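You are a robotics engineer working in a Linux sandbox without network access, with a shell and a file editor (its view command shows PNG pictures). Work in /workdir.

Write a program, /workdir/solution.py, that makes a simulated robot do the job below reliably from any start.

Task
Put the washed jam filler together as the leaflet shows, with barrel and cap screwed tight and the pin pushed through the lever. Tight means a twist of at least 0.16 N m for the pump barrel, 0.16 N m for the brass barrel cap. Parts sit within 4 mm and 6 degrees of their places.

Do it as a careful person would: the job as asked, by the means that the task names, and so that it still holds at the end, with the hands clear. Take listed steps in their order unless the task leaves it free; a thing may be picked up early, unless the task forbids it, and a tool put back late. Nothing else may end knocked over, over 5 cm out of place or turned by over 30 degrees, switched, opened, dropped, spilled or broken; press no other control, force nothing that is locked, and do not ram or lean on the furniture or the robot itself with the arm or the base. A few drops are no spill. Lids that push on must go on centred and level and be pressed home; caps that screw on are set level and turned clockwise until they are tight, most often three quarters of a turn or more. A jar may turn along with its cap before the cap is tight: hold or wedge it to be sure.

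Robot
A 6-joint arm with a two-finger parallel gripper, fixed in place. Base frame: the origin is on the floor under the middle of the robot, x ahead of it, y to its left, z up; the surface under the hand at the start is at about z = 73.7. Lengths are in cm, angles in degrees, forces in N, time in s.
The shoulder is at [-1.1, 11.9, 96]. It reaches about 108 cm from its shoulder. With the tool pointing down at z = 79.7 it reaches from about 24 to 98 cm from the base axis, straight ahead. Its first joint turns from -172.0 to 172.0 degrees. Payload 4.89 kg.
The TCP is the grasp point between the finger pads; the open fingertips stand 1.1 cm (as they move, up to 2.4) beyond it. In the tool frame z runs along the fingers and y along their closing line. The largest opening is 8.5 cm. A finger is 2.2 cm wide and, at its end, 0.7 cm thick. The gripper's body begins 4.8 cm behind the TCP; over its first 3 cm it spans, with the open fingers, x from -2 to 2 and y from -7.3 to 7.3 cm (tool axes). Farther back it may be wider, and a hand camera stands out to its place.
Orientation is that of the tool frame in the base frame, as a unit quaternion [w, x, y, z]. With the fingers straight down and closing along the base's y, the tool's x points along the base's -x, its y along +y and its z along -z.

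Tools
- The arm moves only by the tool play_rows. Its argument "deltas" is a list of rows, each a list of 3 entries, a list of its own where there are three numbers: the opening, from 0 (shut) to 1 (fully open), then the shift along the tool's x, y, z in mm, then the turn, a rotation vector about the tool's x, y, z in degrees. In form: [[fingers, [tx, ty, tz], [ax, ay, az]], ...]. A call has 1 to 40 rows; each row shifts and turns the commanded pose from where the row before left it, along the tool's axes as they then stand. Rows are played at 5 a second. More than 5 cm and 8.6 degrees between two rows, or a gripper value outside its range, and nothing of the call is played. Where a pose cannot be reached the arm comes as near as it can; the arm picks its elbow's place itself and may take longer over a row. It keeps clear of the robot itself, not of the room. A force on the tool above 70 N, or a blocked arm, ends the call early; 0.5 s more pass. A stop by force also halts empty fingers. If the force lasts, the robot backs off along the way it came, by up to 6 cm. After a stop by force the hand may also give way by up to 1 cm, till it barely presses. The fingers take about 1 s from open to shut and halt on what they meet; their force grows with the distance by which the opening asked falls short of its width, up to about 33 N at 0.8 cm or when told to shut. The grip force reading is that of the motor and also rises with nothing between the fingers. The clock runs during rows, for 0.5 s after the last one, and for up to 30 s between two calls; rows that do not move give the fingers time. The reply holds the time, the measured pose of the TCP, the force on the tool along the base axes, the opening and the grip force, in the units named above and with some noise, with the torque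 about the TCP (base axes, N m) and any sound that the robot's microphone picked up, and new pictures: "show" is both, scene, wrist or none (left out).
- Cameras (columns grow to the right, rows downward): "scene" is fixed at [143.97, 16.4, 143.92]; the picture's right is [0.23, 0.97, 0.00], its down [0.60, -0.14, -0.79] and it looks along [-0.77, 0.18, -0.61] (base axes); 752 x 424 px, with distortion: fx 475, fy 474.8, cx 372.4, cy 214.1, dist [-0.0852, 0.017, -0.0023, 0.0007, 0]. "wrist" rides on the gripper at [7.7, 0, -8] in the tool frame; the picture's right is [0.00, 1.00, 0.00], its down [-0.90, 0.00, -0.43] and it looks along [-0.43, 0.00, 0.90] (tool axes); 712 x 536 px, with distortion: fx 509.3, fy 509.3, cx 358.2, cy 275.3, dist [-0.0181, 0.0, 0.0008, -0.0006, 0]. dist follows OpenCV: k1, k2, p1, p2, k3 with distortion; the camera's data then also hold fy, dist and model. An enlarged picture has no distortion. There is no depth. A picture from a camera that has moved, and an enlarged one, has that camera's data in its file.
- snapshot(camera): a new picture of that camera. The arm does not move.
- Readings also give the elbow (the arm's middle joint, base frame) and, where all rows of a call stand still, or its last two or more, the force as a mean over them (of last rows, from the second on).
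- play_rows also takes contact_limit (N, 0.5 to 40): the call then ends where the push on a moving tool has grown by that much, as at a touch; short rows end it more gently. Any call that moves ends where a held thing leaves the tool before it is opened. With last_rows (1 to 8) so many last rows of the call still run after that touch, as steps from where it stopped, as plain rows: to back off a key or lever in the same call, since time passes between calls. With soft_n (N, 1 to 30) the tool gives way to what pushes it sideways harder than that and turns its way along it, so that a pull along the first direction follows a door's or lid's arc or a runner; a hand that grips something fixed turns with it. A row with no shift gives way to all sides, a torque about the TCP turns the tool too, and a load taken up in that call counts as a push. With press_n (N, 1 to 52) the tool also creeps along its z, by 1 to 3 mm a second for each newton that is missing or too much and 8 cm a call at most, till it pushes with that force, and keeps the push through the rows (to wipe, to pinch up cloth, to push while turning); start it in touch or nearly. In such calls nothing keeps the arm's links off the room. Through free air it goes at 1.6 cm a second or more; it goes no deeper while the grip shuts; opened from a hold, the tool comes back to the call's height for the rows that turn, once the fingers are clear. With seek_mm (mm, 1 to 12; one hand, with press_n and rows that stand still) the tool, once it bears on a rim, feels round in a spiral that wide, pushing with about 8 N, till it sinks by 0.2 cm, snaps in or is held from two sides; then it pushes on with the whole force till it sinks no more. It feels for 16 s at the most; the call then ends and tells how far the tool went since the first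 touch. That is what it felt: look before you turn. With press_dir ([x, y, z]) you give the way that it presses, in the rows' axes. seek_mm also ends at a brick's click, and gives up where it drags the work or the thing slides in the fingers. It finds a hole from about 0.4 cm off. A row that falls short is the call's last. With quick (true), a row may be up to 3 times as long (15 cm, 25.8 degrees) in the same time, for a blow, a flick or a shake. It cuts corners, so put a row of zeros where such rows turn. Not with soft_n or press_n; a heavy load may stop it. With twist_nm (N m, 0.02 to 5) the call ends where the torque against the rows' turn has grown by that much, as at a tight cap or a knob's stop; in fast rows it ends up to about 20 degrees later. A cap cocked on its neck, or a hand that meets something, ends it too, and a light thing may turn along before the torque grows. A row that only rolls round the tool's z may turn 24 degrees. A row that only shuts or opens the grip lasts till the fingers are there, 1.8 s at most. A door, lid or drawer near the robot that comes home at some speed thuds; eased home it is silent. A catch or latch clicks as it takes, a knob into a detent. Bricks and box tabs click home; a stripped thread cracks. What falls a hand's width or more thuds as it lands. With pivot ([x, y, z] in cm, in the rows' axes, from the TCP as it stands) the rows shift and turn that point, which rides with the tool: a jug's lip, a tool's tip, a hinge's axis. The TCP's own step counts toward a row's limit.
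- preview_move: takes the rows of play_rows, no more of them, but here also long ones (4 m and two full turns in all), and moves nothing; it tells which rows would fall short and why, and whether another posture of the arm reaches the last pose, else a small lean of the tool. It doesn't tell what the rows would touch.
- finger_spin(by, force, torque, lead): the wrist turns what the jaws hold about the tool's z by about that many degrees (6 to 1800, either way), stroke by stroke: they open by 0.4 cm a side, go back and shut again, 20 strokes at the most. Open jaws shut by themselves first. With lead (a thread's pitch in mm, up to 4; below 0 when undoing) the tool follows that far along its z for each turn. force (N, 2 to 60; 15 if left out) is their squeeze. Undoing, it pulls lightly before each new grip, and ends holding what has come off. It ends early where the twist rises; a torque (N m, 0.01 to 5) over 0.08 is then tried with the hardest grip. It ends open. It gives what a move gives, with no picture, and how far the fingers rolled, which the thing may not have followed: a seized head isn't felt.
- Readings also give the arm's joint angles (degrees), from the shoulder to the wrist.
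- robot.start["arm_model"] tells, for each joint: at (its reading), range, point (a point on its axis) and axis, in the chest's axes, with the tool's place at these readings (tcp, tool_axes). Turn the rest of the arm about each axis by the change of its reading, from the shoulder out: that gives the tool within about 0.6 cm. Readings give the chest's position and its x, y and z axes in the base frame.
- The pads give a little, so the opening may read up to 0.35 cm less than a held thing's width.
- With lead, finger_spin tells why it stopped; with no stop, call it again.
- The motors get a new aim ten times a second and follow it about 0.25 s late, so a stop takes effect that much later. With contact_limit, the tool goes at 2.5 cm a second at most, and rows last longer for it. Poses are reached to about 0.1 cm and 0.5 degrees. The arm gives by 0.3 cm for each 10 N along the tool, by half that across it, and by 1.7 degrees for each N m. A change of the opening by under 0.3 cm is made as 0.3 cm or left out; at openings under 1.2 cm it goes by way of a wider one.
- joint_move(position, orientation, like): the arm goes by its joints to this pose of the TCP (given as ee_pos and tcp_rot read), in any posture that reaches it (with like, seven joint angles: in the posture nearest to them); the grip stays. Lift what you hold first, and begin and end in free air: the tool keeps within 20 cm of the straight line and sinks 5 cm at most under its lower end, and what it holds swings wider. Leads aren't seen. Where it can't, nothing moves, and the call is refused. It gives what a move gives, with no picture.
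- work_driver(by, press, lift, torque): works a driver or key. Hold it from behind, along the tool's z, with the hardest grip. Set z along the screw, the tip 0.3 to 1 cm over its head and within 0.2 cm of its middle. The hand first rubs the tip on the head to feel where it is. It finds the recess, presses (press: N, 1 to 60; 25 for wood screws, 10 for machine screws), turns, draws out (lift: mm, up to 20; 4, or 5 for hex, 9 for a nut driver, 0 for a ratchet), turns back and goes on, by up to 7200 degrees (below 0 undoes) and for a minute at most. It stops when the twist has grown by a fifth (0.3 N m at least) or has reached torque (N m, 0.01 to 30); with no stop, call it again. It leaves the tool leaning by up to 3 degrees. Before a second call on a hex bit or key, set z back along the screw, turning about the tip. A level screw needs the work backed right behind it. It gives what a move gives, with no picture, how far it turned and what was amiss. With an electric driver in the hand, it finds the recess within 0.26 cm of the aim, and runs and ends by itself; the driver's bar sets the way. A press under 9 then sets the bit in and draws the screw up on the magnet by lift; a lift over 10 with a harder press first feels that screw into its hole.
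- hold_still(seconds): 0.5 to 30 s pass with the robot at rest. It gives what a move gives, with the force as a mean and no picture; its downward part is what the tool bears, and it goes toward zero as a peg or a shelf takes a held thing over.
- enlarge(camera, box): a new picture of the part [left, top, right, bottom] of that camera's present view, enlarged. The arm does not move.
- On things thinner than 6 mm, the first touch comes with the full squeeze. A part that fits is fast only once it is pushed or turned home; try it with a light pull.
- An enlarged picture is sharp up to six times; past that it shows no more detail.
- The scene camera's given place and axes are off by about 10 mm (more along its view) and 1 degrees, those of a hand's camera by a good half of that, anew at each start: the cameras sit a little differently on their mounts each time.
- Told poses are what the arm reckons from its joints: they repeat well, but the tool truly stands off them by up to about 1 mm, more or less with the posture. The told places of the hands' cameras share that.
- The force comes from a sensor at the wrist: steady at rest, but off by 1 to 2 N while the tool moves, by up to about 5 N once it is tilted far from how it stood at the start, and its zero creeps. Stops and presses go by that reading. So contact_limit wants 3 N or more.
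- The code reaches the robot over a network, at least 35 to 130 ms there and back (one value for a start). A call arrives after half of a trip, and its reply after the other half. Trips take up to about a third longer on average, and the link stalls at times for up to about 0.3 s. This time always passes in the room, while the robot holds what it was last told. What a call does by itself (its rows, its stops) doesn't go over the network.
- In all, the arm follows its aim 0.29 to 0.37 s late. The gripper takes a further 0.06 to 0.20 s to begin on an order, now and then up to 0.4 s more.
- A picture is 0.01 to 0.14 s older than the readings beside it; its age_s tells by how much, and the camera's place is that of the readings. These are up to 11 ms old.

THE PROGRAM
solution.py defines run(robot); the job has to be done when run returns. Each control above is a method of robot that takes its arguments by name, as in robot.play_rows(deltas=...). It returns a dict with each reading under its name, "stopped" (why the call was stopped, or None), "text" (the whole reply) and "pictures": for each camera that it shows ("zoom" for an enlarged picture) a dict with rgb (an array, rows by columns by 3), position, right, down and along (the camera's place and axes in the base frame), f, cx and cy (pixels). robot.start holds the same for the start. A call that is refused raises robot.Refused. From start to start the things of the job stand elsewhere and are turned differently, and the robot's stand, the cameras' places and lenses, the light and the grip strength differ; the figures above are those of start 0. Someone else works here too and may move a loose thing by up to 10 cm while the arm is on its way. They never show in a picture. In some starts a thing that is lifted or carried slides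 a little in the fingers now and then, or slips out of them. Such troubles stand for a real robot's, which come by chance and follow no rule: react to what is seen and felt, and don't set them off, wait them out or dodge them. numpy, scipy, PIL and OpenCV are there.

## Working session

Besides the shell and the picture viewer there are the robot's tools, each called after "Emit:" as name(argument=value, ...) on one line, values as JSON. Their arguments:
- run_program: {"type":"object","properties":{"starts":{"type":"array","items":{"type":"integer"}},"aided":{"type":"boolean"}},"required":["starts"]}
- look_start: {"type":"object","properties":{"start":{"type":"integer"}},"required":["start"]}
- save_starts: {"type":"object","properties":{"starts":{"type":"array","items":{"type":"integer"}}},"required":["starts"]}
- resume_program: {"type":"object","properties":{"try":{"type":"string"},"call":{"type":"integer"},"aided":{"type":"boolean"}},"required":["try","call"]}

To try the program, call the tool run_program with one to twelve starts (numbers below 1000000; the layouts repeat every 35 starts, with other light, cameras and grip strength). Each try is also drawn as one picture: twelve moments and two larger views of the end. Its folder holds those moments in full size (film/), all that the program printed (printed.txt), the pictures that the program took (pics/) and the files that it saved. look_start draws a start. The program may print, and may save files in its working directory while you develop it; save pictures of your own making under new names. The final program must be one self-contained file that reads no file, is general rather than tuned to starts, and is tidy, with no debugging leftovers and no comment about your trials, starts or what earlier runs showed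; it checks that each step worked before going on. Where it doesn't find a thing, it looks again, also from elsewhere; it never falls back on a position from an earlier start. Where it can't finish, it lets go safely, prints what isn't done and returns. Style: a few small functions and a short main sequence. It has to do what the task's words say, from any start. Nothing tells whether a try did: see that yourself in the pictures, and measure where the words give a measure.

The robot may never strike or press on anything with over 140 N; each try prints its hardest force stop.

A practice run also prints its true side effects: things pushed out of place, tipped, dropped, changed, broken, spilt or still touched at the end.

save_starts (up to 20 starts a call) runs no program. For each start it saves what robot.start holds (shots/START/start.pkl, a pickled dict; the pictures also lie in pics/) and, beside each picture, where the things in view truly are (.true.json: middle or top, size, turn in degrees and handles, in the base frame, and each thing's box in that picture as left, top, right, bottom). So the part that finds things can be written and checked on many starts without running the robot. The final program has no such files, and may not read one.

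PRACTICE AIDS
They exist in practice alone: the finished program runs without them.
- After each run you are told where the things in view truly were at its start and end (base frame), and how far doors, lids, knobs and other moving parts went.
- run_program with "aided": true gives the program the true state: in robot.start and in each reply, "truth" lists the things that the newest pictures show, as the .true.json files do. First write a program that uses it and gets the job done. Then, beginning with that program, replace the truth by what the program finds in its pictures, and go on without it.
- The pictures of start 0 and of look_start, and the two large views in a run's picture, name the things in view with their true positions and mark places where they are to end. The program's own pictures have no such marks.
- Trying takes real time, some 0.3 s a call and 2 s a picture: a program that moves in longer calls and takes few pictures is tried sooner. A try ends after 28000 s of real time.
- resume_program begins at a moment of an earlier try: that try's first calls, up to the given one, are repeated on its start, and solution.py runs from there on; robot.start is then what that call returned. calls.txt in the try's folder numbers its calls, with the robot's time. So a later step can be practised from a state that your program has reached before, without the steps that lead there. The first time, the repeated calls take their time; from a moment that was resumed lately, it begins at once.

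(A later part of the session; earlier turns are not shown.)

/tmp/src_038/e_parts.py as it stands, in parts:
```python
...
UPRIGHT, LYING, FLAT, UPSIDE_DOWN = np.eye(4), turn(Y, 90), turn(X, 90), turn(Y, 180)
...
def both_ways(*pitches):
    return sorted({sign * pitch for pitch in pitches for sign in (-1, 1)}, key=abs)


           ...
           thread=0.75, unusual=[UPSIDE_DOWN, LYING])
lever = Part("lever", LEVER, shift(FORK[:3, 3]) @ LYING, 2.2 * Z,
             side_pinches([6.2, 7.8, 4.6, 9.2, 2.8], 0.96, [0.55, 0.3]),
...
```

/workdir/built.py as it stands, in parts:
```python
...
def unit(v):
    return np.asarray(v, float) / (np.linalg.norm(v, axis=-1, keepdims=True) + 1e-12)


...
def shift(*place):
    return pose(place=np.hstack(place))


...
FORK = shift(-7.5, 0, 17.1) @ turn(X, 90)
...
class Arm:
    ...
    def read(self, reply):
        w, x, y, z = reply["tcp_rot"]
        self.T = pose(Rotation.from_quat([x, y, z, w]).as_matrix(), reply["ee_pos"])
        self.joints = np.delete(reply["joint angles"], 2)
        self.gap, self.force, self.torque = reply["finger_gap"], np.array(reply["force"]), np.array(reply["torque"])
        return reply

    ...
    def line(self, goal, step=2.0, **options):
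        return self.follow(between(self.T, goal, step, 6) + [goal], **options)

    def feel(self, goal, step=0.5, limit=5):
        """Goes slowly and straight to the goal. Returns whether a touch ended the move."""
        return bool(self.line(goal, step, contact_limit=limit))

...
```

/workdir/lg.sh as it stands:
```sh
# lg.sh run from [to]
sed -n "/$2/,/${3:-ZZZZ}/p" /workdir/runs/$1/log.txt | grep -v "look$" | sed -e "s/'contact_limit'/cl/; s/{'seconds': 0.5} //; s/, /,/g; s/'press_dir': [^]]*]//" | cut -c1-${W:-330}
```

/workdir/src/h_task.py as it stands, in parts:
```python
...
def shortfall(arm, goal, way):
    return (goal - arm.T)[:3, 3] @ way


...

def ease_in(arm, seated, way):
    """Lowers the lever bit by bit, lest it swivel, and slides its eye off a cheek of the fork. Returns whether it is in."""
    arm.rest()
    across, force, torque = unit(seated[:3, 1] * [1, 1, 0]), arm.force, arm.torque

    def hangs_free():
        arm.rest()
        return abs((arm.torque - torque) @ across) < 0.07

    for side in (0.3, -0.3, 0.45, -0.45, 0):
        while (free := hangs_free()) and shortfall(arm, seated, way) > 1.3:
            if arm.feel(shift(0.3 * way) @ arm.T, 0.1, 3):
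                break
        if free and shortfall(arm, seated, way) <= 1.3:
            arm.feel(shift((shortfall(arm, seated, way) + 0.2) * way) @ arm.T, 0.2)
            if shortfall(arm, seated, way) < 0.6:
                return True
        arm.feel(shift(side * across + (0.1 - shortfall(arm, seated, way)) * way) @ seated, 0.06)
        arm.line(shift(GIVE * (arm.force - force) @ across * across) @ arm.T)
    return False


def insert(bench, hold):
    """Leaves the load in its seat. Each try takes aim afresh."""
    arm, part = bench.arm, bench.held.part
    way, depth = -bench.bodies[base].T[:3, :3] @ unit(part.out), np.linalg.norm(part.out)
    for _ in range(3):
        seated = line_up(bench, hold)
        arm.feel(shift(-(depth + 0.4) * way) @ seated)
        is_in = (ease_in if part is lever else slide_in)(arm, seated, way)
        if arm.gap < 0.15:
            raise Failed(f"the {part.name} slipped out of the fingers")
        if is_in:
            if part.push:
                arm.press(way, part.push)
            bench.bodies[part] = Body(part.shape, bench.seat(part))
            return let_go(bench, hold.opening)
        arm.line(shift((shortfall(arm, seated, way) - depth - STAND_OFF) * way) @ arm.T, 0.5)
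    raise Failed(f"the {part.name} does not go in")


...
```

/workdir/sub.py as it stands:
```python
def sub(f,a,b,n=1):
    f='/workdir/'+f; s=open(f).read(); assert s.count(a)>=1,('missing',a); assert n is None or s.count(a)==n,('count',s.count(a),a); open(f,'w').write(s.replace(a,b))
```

View /workdir/v/a.png

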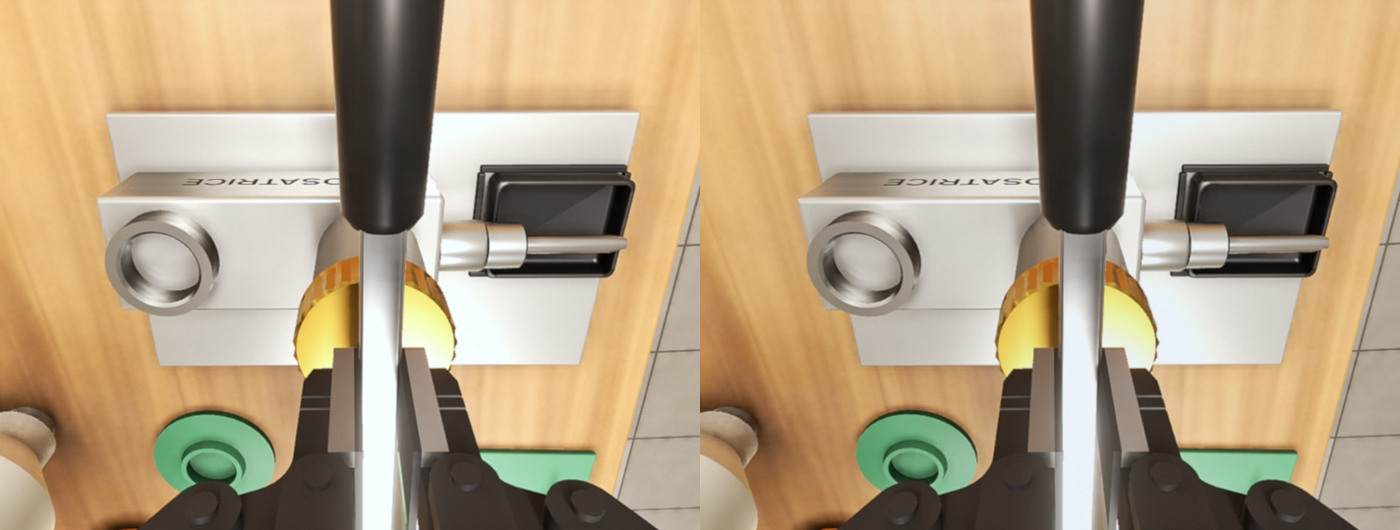

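```bash
cd /workdir && python3 - <<'E'
import re
from sub import sub
s=open('src/h_task.py').read()
old=s[s.index('def ease_in'):s.index('def insert(')]
new='''def probe_fork(arm, seated, way):
    """Feels for the fork's gap with the lever end on, so that a touch can't swivel it. Returns whether it is in."""
    way = unit(way * [1, 1, 0])
    for side in both_ways(0, 0.1, 0.2, 0.3) + both_ways(0.05, 0.15, 0.25):
        raised = shift(side * np.cross(Z, way) + 0.3 * Z) @ seated
        arm.feel(shift(-2.5 * way) @ raised)
        arm.feel(shift(0.25 * way) @ raised, 0.2, 4)
        if shortfall(arm, seated, way) < 0.3:
            arm.feel(shift(-0.1 * way - 0.4 * Z) @ arm.T, 0.15, 3)
            return True
        arm.line(shift((shortfall(arm, seated, way) - 2.5) * way) @ arm.T, 0.5)
    return False


'''
sub('src/h_task.py',old,new)
sub('src/h_task.py','(ease_in if part','(probe_fork if part')
sub('src/e_parts.py','shift(FORK[:3, 3]) @ LYING, 2.2 * Z,','shift(FORK[:3, 3]) @ LYING, 2.5 * X + 1.2 * Z,')
E
./build.sh exp/debug.py; W=170 ./lg.sh 039_start1018 "== spring" "== barrel" | head -70
```

```text
2012 solution.py
== spring after call 114
  #115 t288 play15  p[2.7,60.04,86.71] F[-0.6,0.3,1.2] M[-0.09,-0.06,0.0] g8.52/0.0 
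  #117 t291 play15  p[6.68,61.64,86.56] F[-0.6,0.2,0.7] M[-0.06,-0.09,0.01] g8.52/0.1 
 fit spring 0.84 [ 4.   62.55 75.29] z[ 0.   -0.01  1.  ] [116,118]   [] 1s
 plan 0.1s cost 0.0 open 5.7 tilt 0 q[ 79.  36. 102. 138.  90.   4.] cost 0.1 open 5.7 tilt 0 q[ 72.  41.  79. 120.  90.   5.] [-0.    0.    3.49] 
  #119 t294 play3  p[6.68,61.64,86.57] F[-0.71,0.33,0.71] M[-0.09,-0.09,0.01] g5.71/0.1 
  #120 t298 play13  p[4.0,62.54,81.97] F[-0.2,-0.3,1.2] M[0.04,-0.02,0.0] g5.71/0.0 
 fit spring 0.77 [ 4.14 62.74 74.88] z[-0.05 -0.1   0.99] [121] True 
  #122 t301 play11 {cl: 5} p[4.0,62.5,77.04] F[0.2,0.2,0.6] M[-0.05,0.05,0.03] g5.71/0.0 
 fit spring 0.85 [ 4.12 62.64 75.19] z[-0.03 -0.11  0.99] [123] True 
  #124 t303 play3  p[4.0,62.5,77.06] F[0.37,0.09,0.76] M[-0.03,0.06,0.01] g3.64/34.3 
  #125 t305 play8 {cl: 15} p[4.02,62.51,80.02] F[0.2,0.8,-0.6] M[-0.13,0.03,0.0] g3.64/34.1 
   held 0.89 [-0.02 -0.01  0.01] [ 0. -0.  0.] loose 0.78 [ 0.16 -0.04 -0.16] [-0.  -4.1 -0. ] 0.4s
  #127 t309 play15  p[15.22,72.34,87.29] F[-0.6,0.2,0.3] M[-0.07,-0.06,0.01] g3.64/33.9 
   held 0.83 [ 0.13 -0.07  0.09] [-0.1 -0.  -0. ] loose 0.74 [-0.31 -0.11  0.81] [-0.  -8.6 -0. ] 0.4s
   base 0.86 moved [0.01 0.01 0.04]
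  #129 t311 play3 {cl: 5} p[15.13,72.48,86.8] F[-0.6,-0.1,-0.3] M[-0.02,-0.06,0.0] g3.64/34.3 
  #130 t314 play15 {cl: 5} p[15.17,72.45,84.76] F[-0.1,0.8,0.7] M[-0.15,-0.02,0.0] g3.64/34.7 stopped in row 14: the force on the tool changed by as much as was asked; th
  #131 t317 play8 {'press_n': 8,} p[15.18,72.46,84.76] F[0.09,-1.0,6.93] M[-0.17,0.14,0.03] g3.64/34.3 
  #132 t318 play5 {cl: 5} p[15.17,72.45,84.76] F[0.0,0.2,1.0] M[-0.06,-0.01,0.0] g3.64/33.5 stopped in row 3: the force on the tool changed by as much as was asked; the c
  #133 t335 play8 {'press_n': 8,,'seek_mm': 3} p[14.91,72.22,84.77] F[0.15,-0.45,7.83] M[-0.06,0.11,-0.01] g3.64/34.1 the tool went since the first touch: [-0.27,-0.25,0.
  #134 t337 play5 {cl: 5} p[14.96,72.13,84.77] F[1.7,2.1,0.7] M[0.05,-0.03,0.0] g3.64/34.5 stopped in row 4: the force on the tool changed by as much as was asked; the co
  #135 t339 play8 {'press_n': 8,} p[14.94,72.16,84.77] F[2.77,0.87,7.29] M[0.06,-0.04,0.0] g3.64/34.0 
  #136 t341 play7  p[14.81,72.06,87.52] F[-0.1,0.2,0.2] M[-0.06,-0.01,-0.02] g3.64/34.4 
  #137 t343 play6  p[15.26,72.47,87.42] F[-0.4,-0.3,0.2] M[0.02,-0.04,0.01] g3.64/33.8 
   held 0.86 [0.07 0.02 0.06] [-0.  -0.1  0. ] loose 0.70 [-0.23  0.02  0.5 ] [-0.  -7.1  0. ] 0.4s
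   base 0.87 moved [-0.02 -0.03  0.05]
  #139 t345 play3 {cl: 5} p[15.15,72.49,86.8] F[0.1,-0.1,-0.1] M[0.0,0.03,0.0] g3.64/33.5 
  #140 t348 play15 {cl: 5} p[15.15,72.47,84.74] F[0.4,0.0,0.8] M[0.0,0.07,0.0] g3.64/33.2 stopped in row 14: the force on the tool changed by as much as was asked; the co
  #141 t350 play8 {'press_n': 8,} p[15.15,72.48,84.74] F[0.15,-2.09,6.83] M[0.06,0.11,0.01] g3.64/34.1 
  #142 t352 play4 {cl: 5} p[15.15,72.48,84.74] F[0.6,0.2,1.4] M[-0.03,0.08,0.0] g3.64/33.7 stopped in row 3: the force on the tool changed by as much as was asked; the co
  #143 t369 play8 {'press_n': 8,,'seek_mm': 3} p[15.28,72.12,84.7] F[-0.08,-0.44,7.84] M[0.15,-0.03,0.0] g3.64/34.3 the tool went since the first touch: [0.13,-0.36,-0.03
  #144 t370 play4 {cl: 5} p[15.26,72.12,84.7] F[0.2,0.6,0.8] M[0.04,0.03,0.0] g3.64/33.7 stopped in row 3: the force on the tool changed by as much as was asked; the comm
  #145 t372 play8 {'press_n': 8,} p[15.24,72.1,84.7] F[-1.89,2.24,7.08] M[0.0,-0.01,0.0] g3.64/34.1 
  #146 t374 play7  p[15.25,71.96,87.47] F[0.1,0.1,-0.2] M[-0.03,0.03,0.0] g3.64/34.3 
  #147 t376 play6  p[15.22,72.58,87.58] F[0.0,-0.4,-0.1] M[0.03,0.01,-0.02] g3.64/34.1 
   held 0.87 [0.04 0.03 0.02] [-0. -0.  0.] loose 0.72 [-0.07  0.07  0.12] [  0.2 -10.7   0. ] 0.4s
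   base 0.85 moved [-0.02 -0.02  0.04]
  #149 t378 play3 {cl: 5} p[15.28,72.54,86.79] F[0.7,0.3,0.3] M[-0.06,0.11,0.01] g3.64/34.5 
  #150 t381 play14 {cl: 5} p[15.27,72.49,84.73] F[-0.6,-0.1,0.6] M[-0.03,-0.09,0.02] g3.64/34.0 stopped in row 13: the force on the tool changed by as much as was asked; 
  #151 t384 play8 {'press_n': 8,} p[15.27,72.49,84.73] F[-0.65,-1.69,6.84] M[0.02,-0.04,0.02] g3.64/34.0 
  #152 t385 play4 {cl: 5} p[15.28,72.48,84.73] F[-0.4,0.2,0.5] M[-0.02,-0.08,0.0] g3.64/34.3 stopped in row 3: the force on the tool changed by as much as was asked; the 
  #153 t392 play8 {'press_n': 8,,'seek_mm': 3} p[15.16,72.03,84.75] F[-0.87,-0.89,7.78] M[0.02,0.0,-0.01] g3.64/34.4 the tool went since the first touch: [-0.13,-0.42,0.0
  #154 t394 play4 {cl: 5} p[15.18,72.03,84.76] F[0.2,0.0,1.2] M[0.02,0.02,0.01] g3.64/33.7 stopped in row 3: the force on the tool changed by as much as was asked; the co
  #155 t396 play8 {'press_n': 8,} p[15.19,72.04,84.75] F[-0.24,-1.31,6.82] M[-0.07,0.06,0.0] g3.64/33.9 
  #156 t398 play7  p[15.17,72.05,87.58] F[-0.6,0.2,-0.3] M[-0.04,-0.06,0.0] g3.64/33.9 
Setback: the spring does not go in.
  #157 t399 hold0 {'seconds': 1} p[15.17,72.06,87.57] F[-0.59,0.53,-0.42] M[-0.07,-0.04,-0.01] g3.64/34.0 
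  #158 t403 play13  p[4.0,62.47,79.96] F[0.3,-0.3,-0.1] M[0.02,0.05,-0.01] g3.64/34.1 
  #159 t405 play6 {cl: 4} p[4.01,62.56,77.51] F[-0.1,-0.3,0.9] M[-0.02,-0.01,0.01] g3.64/34.6 stopped in row 6: the force on the tool changed by as much as was asked; the
  #160 t406 play3  p[4.01,62.56,77.51] F[-0.17,-0.06,0.92] M[0.0,-0.02,0.0] g5.71/0.2 
  #161 t409 play8  p[4.01,62.56,82.49] F[-0.1,0.3,0.5] M[-0.07,0.0,-0.02] g5.76/0.0 
  #162 t410 play3  p[3.52,59.57,86.7] F[-0.1,-0.2,-0.1] M[0.0,0.03,0.0] g5.71/0.0 
  #163 t412 play3  p[3.52,59.58,86.7] F[-0.12,-0.43,-0.19] M[0.07,0.04,0.0] g8.52/0.1 
  #165 t416 play16  p[6.81,62.39,86.69] F[-0.4,0.3,0.6] M[-0.06,-0.06,-0.01] g8.52/0.1 
 fit spring 0.82 [ 4.01 62.64 75.27] z[ 0.   -0.01  1.  ] [164,166]   [] 1s
  #167 t420 play9  p[26.88,64.93,109.6] F[-0.2,0.0,0.0] M[-0.01,-0.02,-0.01] g8.52/0.0 
  #169 t424 play15  p[7.5,64.86,109.48] F[0.0,0.2,0.5] M[-0.05,0.0,0.02] g8.52/0.1 
  #171 t427 play12  p[7.41,81.04,109.49] F[-0.1,0.2,0.6] M[-0.05,0.02,-0.02] g8.52/0.0 
 review [168,170,172] base 0.82/0.06 valve 0.77/0.67 valve 0.22/0.37 valve 0.29/0.18 valve 0.11/0.50 valve 0.23/0.61
 plan 0.1s cost 0.0 open 5.7 tilt 0 q[ 79.  36. 102. 138.  90.   1.] cost 0.1 open 5.7 tilt 0 q[ 72.  41.  79. 120.  90.   5.] [-0.    0.    3.49] 
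  #173 t433 play3  p[7.42,81.05,109.48] F[-0.06,0.16,0.68] M[-0.05,0.05,-0.01] g5.71/0.1 
  #174 t437 play17  p[3.93,62.66,81.93] F[0.2,0.6,0.5] M[-0.1,0.03,0.01] g5.71/0.0 
 fit spring 0.81 [ 4.1  62.76 75.13] z[-0.05 -0.11  0.99] [175] True 
  #176 t440 play11 {cl: 5} p[4.06,62.65,76.97] F[0.0,0.0,1.3] M[-0.03,0.02,0.03] g5.71/0.1 
 fit spring 0.84 [ 4.05 62.69 75.22] z[-0.01 -0.12  0.99] [177] True 
  #178 t442 play3  p[4.06,62.65,76.99] F[0.0,-0.3,1.57] M[0.04,-0.01,0.03] g3.64/34.9 
  #179 t444 play8 {cl: 15} p[4.05,62.65,79.97] F[-0.5,-0.1,0.0] M[0.01,-0.04,0.0] g3.64/35.0 
   held 0.92 [-0.02 -0.02 -0.01] [ 0.  -0.1  0. ] loose 0.80 [ 0.15 -0.07 -0.2 ] [-0.1 -4.4 -0. ] 0.4s
  #181 t448 play13  p[15.22,72.44,87.34] F[-0.7,0.2,1.0] M[-0.04,-0.09,0.02] g3.64/34.8 
```

```bash
cd /workdir && W=230 ./lg.sh 039_start1019 "== spring" "== barrel" | head -40; W=170 ./lg.sh 039_start1019 "== pin" "== hopper" | head -40; grep -v "^  #" runs/039_start1020/log.txt | head -40 | cut -c1-170
```

```text
== spring after call 115
  #116 t298 play12  p[23.2,33.52,86.71] F[0.4,-0.5,0.0] M[0.09,0.06,0.01] g8.51/0.1 
  #118 t304 play26  p[19.98,35.73,86.88] F[0.6,-0.5,0.5] M[0.07,0.09,0.01] g8.51/0.0 
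 fit spring 0.75 [21.   35.55 75.45] z[0. 0. 1.] [117,119]   [0.21] 1s
 plan 1.0s cost 1.1 open 5.7 tilt 24 q[ 31.  19. 157. 188.  69. -59.] cost 1.0 open 5.7 tilt 24 q[ 63.  28. 116. 167.  92.   5.] [-0.52  0.    3.38] 
  #120 t308 play3  p[20.0,35.72,86.89] F[0.96,-0.58,0.4] M[0.09,0.17,0.0] g5.73/0.0 
  #121 t313 play26  p[23.99,34.69,87.37] F[2.1,-0.4,-0.6] M[0.12,0.26,0.2] g5.73/0.1 out of reach,approached as far as the arm can: row 21 (row 21: the arm would meet the robot's body; short by 0.2 cm and 3.0 degrees)
  #122 t314 play5  p[24.0,34.69,87.37] F[1.7,-0.3,-0.3] M[0.08,0.22,0.16] g5.73/0.1 out of reach,approached as far as the arm can: row 1 (row 1: the arm would meet the robot's body; short by 0.2 cm and 3.0 degrees)
Setback: the arm did not arrive.
  #123 t316 play9  p[22.41,33.08,86.57] F[1.2,-0.4,-0.5] M[0.04,0.18,0.0] g5.73/0.1 
  #124 t318 play3  p[22.41,33.09,86.58] F[0.72,-0.48,-0.62] M[0.08,0.08,0.0] g8.51/0.0 
  #126 t322 play12  p[25.13,37.04,86.08] F[0.5,-1.0,0.0] M[0.12,0.03,-0.05] g8.51/0.0 
 fit spring 0.76 [20.96 35.54 75.3 ] z[0. 0. 1.] [125,127]   [] 1s
  #128 t326 play11  p[37.67,56.99,109.54] F[0.7,-1.5,-0.8] M[0.2,0.1,-0.04] g8.51/0.1 
  #130 t330 play15  p[19.48,50.39,109.62] F[1.1,-0.6,0.1] M[0.07,0.18,0.0] g8.51/0.0 
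  #132 t333 play15  p[16.03,69.6,109.54] F[0.1,-1.1,0.0] M[0.14,0.02,-0.01] g8.51/0.1 
 review [129,131,133] base 0.77/0.06 valve 0.72/0.63 valve 0.32/0.66 valve 0.33/0.06 valve 0.11/0.28 valve 0.12/0.53
 plan 0.9s cost 1.2 open 5.7 tilt 24 q[ 33.  21. 158. 194.  71. -51.] cost 1.0 open 5.7 tilt 24 q[ 63.  28. 116. 167.  92.   5.] [-0.52  0.    3.38] 
  #134 t340 play3  p[16.03,69.59,109.54] F[0.24,-1.26,-0.01] M[0.14,0.04,-0.01] g5.73/0.0 
  #135 t345 play21  p[20.78,32.95,81.5] F[1.1,-0.7,0.2] M[0.09,0.16,0.11] g5.73/0.0 
 fit spring 0.81 [21.   35.68 75.06] z[-0.01 -0.01  1.  ] [136] True 
  #137 t348 play12 {cl: 5} p[20.93,35.04,76.89] F[1.1,-1.1,0.0] M[0.16,0.17,0.09] g5.73/0.1 
 fit spring 0.71 [21.05 36.36 74.88] z[-0.01 -0.01  1.  ] [138] True 
  #139 t350 play3  p[20.95,35.03,76.89] F[1.14,-0.72,-0.03] M[0.12,0.18,0.11] g3.65/25.6 
  #140 t352 play8 {cl: 15} p[20.95,35.02,79.82] F[1.2,-0.1,-1.0] M[0.07,0.17,0.07] g3.65/24.9 
   held 0.73 [-0.02  0.08 -0.02] [ 0. -0. -0.] loose 0.71 [-0.38  0.01  0.36] [-0.1  5.6  0. ] 0.4s
  #142 t362 play40  p[19.93,61.59,90.97] F[0.5,-0.6,-0.5] M[0.09,0.1,0.07] g3.65/25.7 
  #143 t364 play4  p[23.49,60.69,87.18] F[0.5,0.2,-0.5] M[-0.02,0.11,0.03] g3.65/25.5 
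   held 0.75 [ 0.02 -0.03  0.02] [-0.  -0.1  0. ] loose 0.65 [-0.36 -0.09  0.38] [-0.   4.8  0. ] 0.4s
   base 0.78 moved [-0.03  0.02  0.03]
  #145 t366 play3 {cl: 5} p[23.46,60.74,86.48] F[0.9,-0.1,0.0] M[-0.01,0.16,0.07] g3.65/25.9 
  #146 t369 play15 {cl: 5} p[23.39,60.7,84.08] F[0.9,-0.3,0.3] M[0.02,0.14,0.05] g3.65/26.0 stopped in row 15: the force on the tool changed by as much as was asked; the commanded pose now lies on the row's line,as far along as th
  #147 t371 play3  p[23.39,60.7,84.08] F[0.95,-0.01,0.0] M[0.01,0.17,0.05] g5.76/0.2 
  #148 t373 play8  p[22.26,59.02,88.66] F[1.2,-0.4,-0.9] M[0.11,0.15,0.07] g5.76/0.1 
  #149 t376 play8  p[19.41,50.39,109.62] F[0.7,-1.0,-0.3] M[0.13,0.11,0.01] g5.76/0.0 
  #150 t377 play3  p[19.42,50.41,109.54] F[0.63,-0.92,-0.35] M[0.09,0.08,0.01] g8.51/0.0 
  #152 t381 play15  p[16.05,69.62,109.63] F[0.8,-1.4,-0.1] M[0.17,0.1,-0.02] g8.51/0.0 
  #154 t388 play28  p[37.65,57.09,109.59] F[0.3,-0.7,-0.2] M[0.09,0.04,-0.02] g8.51/0.0 
 review [151,153,155] base 0.76/0.07 spring 0.62/0.63 spring 0.62/1.17 spring 0.47/0.13 spring 0.21/0.44 spring 0.50/0.26
== barrel after call 155
== pin after call 391
  #392 t965 play9  p[37.67,70.31,85.94] F[0.0,-0.3,0.2] M[0.03,0.02,-0.01] g8.51/0.1 
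  #394 t971 play26  p[39.37,65.34,85.86] F[0.9,-0.2,1.0] M[0.0,0.17,0.03] g8.51/0.0 
 fit pin 0.67 [40.   68.47 74.28] z[ 0.65 -0.76  0.06] [393,395]   [] 2s
 plan 5.4s cost 2.2 open 3.6 tilt 17 q[ 57.  50.  79. 135. 106. 107.] cost 1.2 open 3.6 tilt 14 q[ 54.  25.  96. 132.  82. -32.] [-2.38  0.    4.67] 
  #396 t981 play3  p[39.37,65.35,85.88] F[1.09,-0.34,1.29] M[0.03,0.21,0.02] g3.58/0.0 
  #397 t988 play34  p[39.52,67.06,81.44] F[0.3,-0.2,1.0] M[0.03,0.13,-0.01] g3.58/0.1 
 fit pin 0.69 [40.01 68.46 74.31] z[ 0.65 -0.76  0.01] [398] True 
  #399 t992 play12 {cl: 5} p[40.99,66.64,76.57] F[-0.4,-0.5,0.8] M[0.05,0.01,0.01] g3.58/0.0 
 fit pin 0.03 [40.22 68.36 74.11] z[ 0.55 -0.84 -0.03] [400] False 
  #401 t994 play8  p[39.59,67.06,81.39] F[0.8,-0.3,0.5] M[0.04,0.17,-0.01] g3.58/0.0 
Setback: the fingers missed the pin.
  #402 t996 play4  p[37.64,70.39,85.69] F[0.6,-0.6,0.5] M[0.08,0.12,-0.02] g3.58/0.0 
  #403 t998 play3  p[37.65,70.39,85.7] F[0.29,-0.59,0.66] M[0.1,0.07,-0.01] g8.51/0.0 
  #405 t1004 play27  p[39.46,65.53,85.69] F[1.0,-0.6,1.0] M[0.05,0.17,0.02] g8.48/0.0 
 fit pin 0.66 [37.54 73.32 74.37] z[ 0.6  -0.8   0.03] [404,406]   [] 2s
  #407 t1008 play5  p[37.98,70.4,85.78] F[0.8,-1.0,0.6] M[0.12,0.12,0.01] g8.48/0.1 
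  #409 t1013 play17  p[34.54,73.27,85.81] F[0.9,-0.3,1.0] M[0.01,0.17,0.01] g8.51/0.1 
  #411 t1017 play15  p[38.1,76.33,85.78] F[-0.1,-0.6,0.5] M[0.09,-0.02,-0.02] g8.51/0.1 
 fit pin 0.75 [37.52 73.31 74.37] z[ 0.62 -0.79  0.03] [408,410,412]   [] 2s
  #413 t1022 play9  p[18.41,72.4,109.56] F[0.0,-0.3,0.6] M[0.03,0.05,-0.01] g8.51/0.1 
  #415 t1026 play15  p[14.95,53.35,109.54] F[0.3,0.3,0.4] M[-0.04,0.09,-0.01] g8.51/0.1 
  #417 t1030 play15  p[34.53,53.28,109.67] F[0.3,-0.2,0.6] M[0.0,0.04,0.01] g8.48/0.1 
 review [414,416,418] base 0.74/0.05 lever 0.77/0.68 lever 0.52/0.08 lever 0.38/0.38 lever 0.52/0.59 lever 0.38/0.72
 plan 0.4s cost 0.8 open 3.6 tilt 0 q[ 56.  54.  67. 122.  90. 108.] cost 0.8 open 3.6 tilt 0 q[ 57.  30.  84. 114.  90. -30.] [-1.79  0.    4.45] 
  #419 t1038 play3  p[34.51,53.29,109.67] F[0.33,-0.17,0.57] M[-0.01,0.06,0.01] g3.55/0.0 
  #420 t1044 play27  p[38.51,71.9,81.11] F[0.5,-0.1,0.8] M[0.02,0.08,0.0] g3.58/0.0 
 fit pin 0.71 [37.63 73.24 74.17] z[ 0.61 -0.79  0.01] [421] True 
  #422 t1048 play11 {cl: 5} p[38.5,71.92,76.11] F[0.6,-0.8,1.2] M[0.09,0.11,0.0] g3.55/0.0 
 fit pin 0.80 [37.65 73.2  74.22] z[ 0.62 -0.79  0.01] [423] True 
  #424 t1049 play3  p[38.59,72.0,76.14] F[0.76,-0.37,1.19] M[0.1,0.1,-0.01] g1.6/25.5 
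  #425 t1052 play8 {cl: 15} p[38.6,71.97,79.11] F[0.7,-0.6,0.5] M[0.08,0.12,-0.03] g1.6/25.7 
   held 0.90 [-0.09  0.02 -0.  ] [-0.   0.2 -0.1] loose 0.75 [-0.11  0.02  0.02] [ 0.   0.2 -0.2] 0.4s
  #427 t1061 play40  p[31.54,67.57,92.51] F[0.9,-0.6,0.0] M[0.09,0.13,-0.02] g1.6/25.9 
  #428 t1062 play1  p[31.54,67.43,92.5] F[0.5,-0.6,0.6] M[0.07,0.1,0.0] g1.6/25.3 
   held 0.90 [0.01 0.06 0.03] [-0.   0.3 -0.4] loose 0.75 [-0.02  0.05  0.08] [-0.  -0.1 -0.4] 0.4s
   base 0.79 moved [-0.02  0.08  0.03]
  #430 t1064 play3 {cl: 5} p[31.48,66.71,92.46] F[0.5,-0.1,0.3] M[0.0,0.11,0.0] g1.6/25.5 
  #431 t1069 play20 {cl: 5} p[31.36,63.31,92.46] F[0.7,0.7,0.8] M[-0.04,0.1,-0.01] g1.6/25.1 stopped in row 20: the force on the tool changed by as much as was asked; the
  #432 t1071 play8 {'press_n': 8,} p[31.35,63.3,92.46] F[0.92,7.05,0.05] M[0.17,0.03,-0.02] g1.6/26.2 
 fit base 0.59 [35.99 58.45 82.56] z[-0.01  0.01  1.  ] [3, 5, 7, 9, 11, 13, 15, 17, 19, 21]   [] 14s
 fit leaflet 0.68 [ 4.49 33.34 86.76] z[0. 0. 1.] [3, 5, 7, 9, 11, 13, 15, 17, 19, 21]   [] 2s
   base 0.71 moved [ 0.06  0.16 -0.23]
   base 0.71 moved [-0.94  0.16 -0.22]
   base 0.71 moved [ 0.06 -0.84 -0.22]
   base 0.71 moved [ 1.06  0.16 -0.22]
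   base 0.70 moved [ 0.06  1.16 -0.22]
   base 0.64 moved [ 0.49  0.17 -0.17]
   base 0.64 moved [-0.51  0.17 -0.17]
   base 0.65 moved [ 0.5  -0.83 -0.16]
   base 0.39 moved [ 1.4   0.15 -0.57]
   base 0.55 moved [ 0.44  1.18 -0.21]
   base 0.75 moved [ 0.42  0.49 -0.11]
   base 0.75 moved [-0.58  0.49 -0.11]
   base 0.75 moved [ 0.42 -0.51 -0.11]
   base 0.61 moved [ 1.43  0.51 -0.1 ]
   base 0.54 moved [0.7  1.54 0.34]
   base 0.70 moved [ 0.4  -0.06 -0.08]
   base 0.70 moved [-0.6  -0.05 -0.09]
   base 0.71 moved [ 0.39 -1.02 -0.11]
   base 0.31 moved [ 0.68  1.02 -1.29]
   base 0.70 moved [ 0.4   0.94 -0.08]
   base 0.76 moved [ 0.11  0.43 -0.19]
   base 0.75 moved [-0.9   0.43 -0.19]
   base 0.76 moved [ 0.11 -0.57 -0.19]
   base 0.76 moved [ 1.1   0.43 -0.19]
   base 0.40 moved [ 0.23  0.57 -0.62]
 camera [-0.34 -0.24 -0.18] [-0.45  0.05  0.48] hand [-0.04 -0.03 -0.02] base [34.29 58.48 73.31] z[0. 0. 1.] x[-1.    0.05  0.  ] [0.64, 0.65, 0.73, 0.65, 0.74]
 fit rack 0.79 [65.02 62.46 74.74] z[0.01 0.   1.  ] [3, 5, 7, 9, 11, 13, 15, 17, 19, 21]   [] 6s
 fit hopper 0.56 [52.71 41.63 79.92] z[ 0. -0.  1.] [3, 5, 7, 9, 11, 13, 15, 17, 19, 21]   [0.14] 6s
 fit stand 0.21 [59.62 64.   74.09] z[-0. -0.  1.] [3, 5, 7, 9, 11, 13, 15, 17, 19, 21]   [0.16, 0.13] 3s
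 fit lid 0.97 [74.02 42.09 75.02] z[-0. -0.  1.] [3, 5, 7, 9, 11, 13, 15, 17, 19, 21]   [0.03] 2s
 fit cap 0.81 [12.85 74.23 74.12] z[-0.  0.  1.] [3, 5, 7, 9, 11, 13, 15, 17, 19, 21]   [0.14, 0.12] 1s
 fit pan 0.69 [-2.63 55.09 74.08] z[0. 0. 1.] [3, 5, 7, 9, 11, 13, 15, 17, 19, 21]   [] 3s
 fit valve 0.78 [ 8.3  64.59 74.94] z[-0.  0.  1.] [3, 5, 7, 9, 11, 13, 15, 17, 19, 21]   [0.07, 0.07] 2s
 fit lever 0.77 [76.56 63.77 72.81] z[-0.69  0.73  0.01] [3, 5, 7, 9, 11, 13, 15, 17, 19, 21]   [0.68, 0.28] 8s
 fit pin 0.58 [68.25 73.89 74.45] z[-0.99  0.11 -0.04] [3, 5, 7, 9, 11, 13, 15, 17, 19, 21]   [0.42, 0.26] 3s
 fit piston 0.80 [18.59 46.36 76.21] z[-0.  0.  1.] [3, 5, 7, 9, 11, 13, 15, 17, 19, 21]   [0.42, 0.17] 4s
 fit barrel 0.63 [14.93 59.85 75.75] z[ 0.04  1.   -0.  ] [3, 5, 7, 9, 11, 13, 15, 17, 19, 21]   [] 4s
 fit nozzle 0.62 [56.53 60.43 75.3 ] z[-0.08 -1.    0.  ] [3, 5, 7, 9, 11, 13, 15, 17, 19, 21]   [] 3s
```

```bash
cd /workdir && W=170 ./lg.sh 039_start1018 "== spring" "== barrel" | sed -n 70,90p;  W=170 ./lg.sh 039_start1018 "== valve" "== spring" | tail -22; grep -v "^  #" runs/039_start1020/log.txt | sed -n 41,56p | cut -c1-170; python3 exp/rep.py 039_start1018 .6 128 138 182
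```

```text
  #181 t448 play13  p[15.22,72.44,87.34] F[-0.7,0.2,1.0] M[-0.04,-0.09,0.02] g3.64/34.8 
   held 0.89 [-0.01 -0.01 -0.01] [-0. -0. -0.] loose 0.71 [-0.35 -0.08  0.38] [-0.  -1.6  0. ] 0.4s
   base 0.85 moved [0.01 0.01 0.04]
  #183 t450 play3 {cl: 5} p[15.32,72.4,86.53] F[0.4,-0.4,0.2] M[0.06,0.07,0.02] g3.64/35.3 
  #184 t453 play14 {cl: 5} p[15.29,72.38,84.17] F[-0.5,-0.3,1.1] M[0.03,-0.08,0.0] g3.64/34.7 stopped in row 14: the force on the tool changed by as much as was asked; th
  #185 t455 play3  p[15.29,72.38,84.17] F[-0.8,-0.08,0.82] M[-0.04,-0.08,0.0] g5.76/0.0 
  #186 t457 play8  p[15.29,72.33,89.17] F[0.5,-0.2,0.0] M[0.01,0.11,0.0] g5.76/0.1 
  #187 t460 play8  p[10.85,62.01,109.51] F[0.1,0.3,0.6] M[-0.07,0.05,0.01] g5.76/0.0 
  #188 t462 play3  p[10.85,62.02,109.52] F[0.13,0.18,0.8] M[-0.02,0.03,0.02] g8.52/0.0 
  #190 t465 play15  p[29.09,68.56,109.56] F[-1.3,-0.3,0.6] M[0.0,-0.16,-0.03] g8.52/0.1 
  #192 t472 play28  p[7.45,81.07,109.56] F[0.0,0.8,0.6] M[-0.11,0.02,-0.01] g8.52/0.0 
 review [189,191,193] base 0.81/0.06 spring 0.72/0.63 spring 0.69/1.29 spring 0.59/0.28 spring 0.27/0.49 spring 0.53/0.28
== barrel after call 193
 plan 0.3s cost 0.1 open 3.2 tilt 0 q[ 82.  51.  70. 122.  90.   1.] cost 0.3 open 3.2 tilt 0 q[ 72.  41.  80. 121.  90.   5.] [-0.    0.    4.24] 
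  #94 t243 play3  p[4.94,75.63,85.69] F[-0.71,0.28,0.37] M[-0.06,-0.15,0.0] g3.24/0.0 
  #95 t245 play7  p[3.81,77.63,82.81] F[0.3,0.6,0.2] M[-0.1,0.06,-0.02] g3.24/0.0 
 fit valve 0.82 [ 3.78 77.62 75.29] z[ 0.   -0.01  1.  ] [96] True 
  #97 t248 play12 {cl: 5} p[3.77,77.68,77.74] F[-0.6,0.3,0.0] M[-0.06,-0.06,0.02] g3.24/0.1 
 fit valve 0.81 [ 3.81 77.64 75.15] z[ 0. -0.  1.] [98] True 
  #99 t250 play3  p[3.77,77.68,77.75] F[-0.44,0.1,0.39] M[-0.01,-0.04,0.02] g1.15/33.9 
  #100 t252 play8 {cl: 15} p[3.77,77.63,80.7] F[-0.5,0.1,0.0] M[-0.03,-0.04,0.0] g1.15/35.1 
   held 0.83 [-0.03 -0.05  0.02] [-0. -0.  0.] loose 0.67 [-0.07 -0.05  0.08] [-0.2  0.2 -0. ] 0.4s
  #102 t257 play16  p[15.13,72.37,86.06] F[-0.7,0.4,0.6] M[-0.1,-0.07,0.0] g1.15/34.7 
   held 0.88 [ 0.02  0.01 -0.  ] [-0.  0. -0.] loose 0.73 [ 0.03  0.01 -0.02] [-0.1  0.1 -0. ] 0.3s
   base 0.85 moved [ 0.04 -0.03  0.04]
  #104 t259 play3 {cl: 5} p[15.13,72.46,85.25] F[-0.4,0.6,0.1] M[-0.11,-0.04,0.03] g1.15/34.9 
  #105 t261 play10 {cl: 5} p[15.24,72.39,83.74] F[-0.2,-0.4,0.8] M[0.02,-0.01,0.01] g1.15/34.8 stopped in row 10: the force on the tool changed by as much as was asked; t
  #106 t263 play3  p[15.24,72.39,83.74] F[-0.38,-0.19,0.62] M[0.03,-0.02,0.02] g3.17/0.0 
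  #107 t265 play8  p[15.19,72.36,88.74] F[-0.2,0.6,0.3] M[-0.1,-0.01,-0.03] g3.17/0.0 
  #108 t268 play8  p[10.86,61.92,109.56] F[-0.2,0.3,-0.2] M[-0.06,-0.03,-0.01] g3.17/0.0 
  #109 t270 play3  p[10.87,61.93,109.56] F[-0.3,0.35,-0.01] M[-0.09,-0.07,-0.01] g8.52/0.1 
  #111 t274 play15  p[29.11,68.67,109.45] F[-0.6,0.4,0.4] M[-0.07,-0.09,0.03] g8.52/0.0 
  #113 t280 play28  p[7.45,81.09,109.63] F[0.5,0.4,0.1] M[-0.08,0.1,-0.03] g8.52/0.0 
 review [110,112,114] base 0.82/0.06 valve 0.77/0.62 valve 0.24/0.55 valve 0.31/0.08 valve 0.10/0.47 valve 0.14/0.72
== spring after call 114
 fit spring 0.23 [90.92 61.52 75.13] z[-0.  0.  1.] [3, 5, 7, 9, 11, 13, 15, 17, 19, 21]   [0.15, 0.14] 1s
 fit spring 0.20 [78.62 61.95 75.06] z[-0.  0.  1.] [39, 41]   [0.19, 0.15] 1s
 fit spring 0.22 [57.92 71.31 75.1 ] z[0. 0. 1.] [43, 45, 47]   [0.19, 0.14] 2s
 fit spring 0.26 [83.1  55.81 75.29] z[-0.87 -0.48  0.06] [49, 51, 53]   [np.float64(0.17), np.float64(0.17)] 3s
 fit spring 0.11 [34.33 58.19 77.32] z[ 0.15 -0.25  0.96] [55, 57, 59] sifted  [np.float64(0.06)] 7s
 fit spring 0.28 [83.85 55.67 75.28] z[-0.85 -0.52 -0.04] [61, 63]   [np.float64(0.26), np.float64(0.25)] 2s
 fit spring 0.32 [74.54 62.78 76.35] z[ 0.68  0.72 -0.13] [65, 67, 69]   [np.float64(0.2), np.float64(0.07)] 4s
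 fit spring 0.25 [84.29 55.08 75.34] z[-0.71 -0.71  0.01] [71, 73]   [np.float64(0.17), np.float64(0.1)] 2s
 fit spring 0.35 [69.32 70.17 75.83] z[-0.11 -0.13  0.99] [75, 77, 79]   [np.float64(0.22), np.float64(0.21)] 4s
 fit spring 0.88 [ 6.55 51.08 74.99] z[-0.03  0.04  1.  ] [81, 83, 85, 87, 89, 91, 93, 95, 97, 99]   [np.float64(0.38), np.float64(0.08)] 4s
 fit spring 0.80 [ 6.56 51.22 74.95] z[-0.03 -0.03  1.  ] [101, 103]   [np.float64(0.13)] 2s
== pan after call 103
 fit pan 0.72 [-2.46 55.19 74.1 ] z[0. 0. 1.] [105, 107]   [] 1s
 plan 0.1s cost 0.3 open 7.6 tilt 0 q[ 85.  31. 114. 145.  90. -89.] cost 0.8 open 7.6 tilt 0 q[ 57.  48.  78. 126.  90. -30.] [-0.   -0.    2.49] 
 fit pan 0.70 [-2.43 55.22 74.18] z[-0.01 -0.02  1.  ] [110] True 
 fit pan 0.77 [-2.52 55.25 74.17] z[ 0.02 -0.01  1.  ] [112] True 
```

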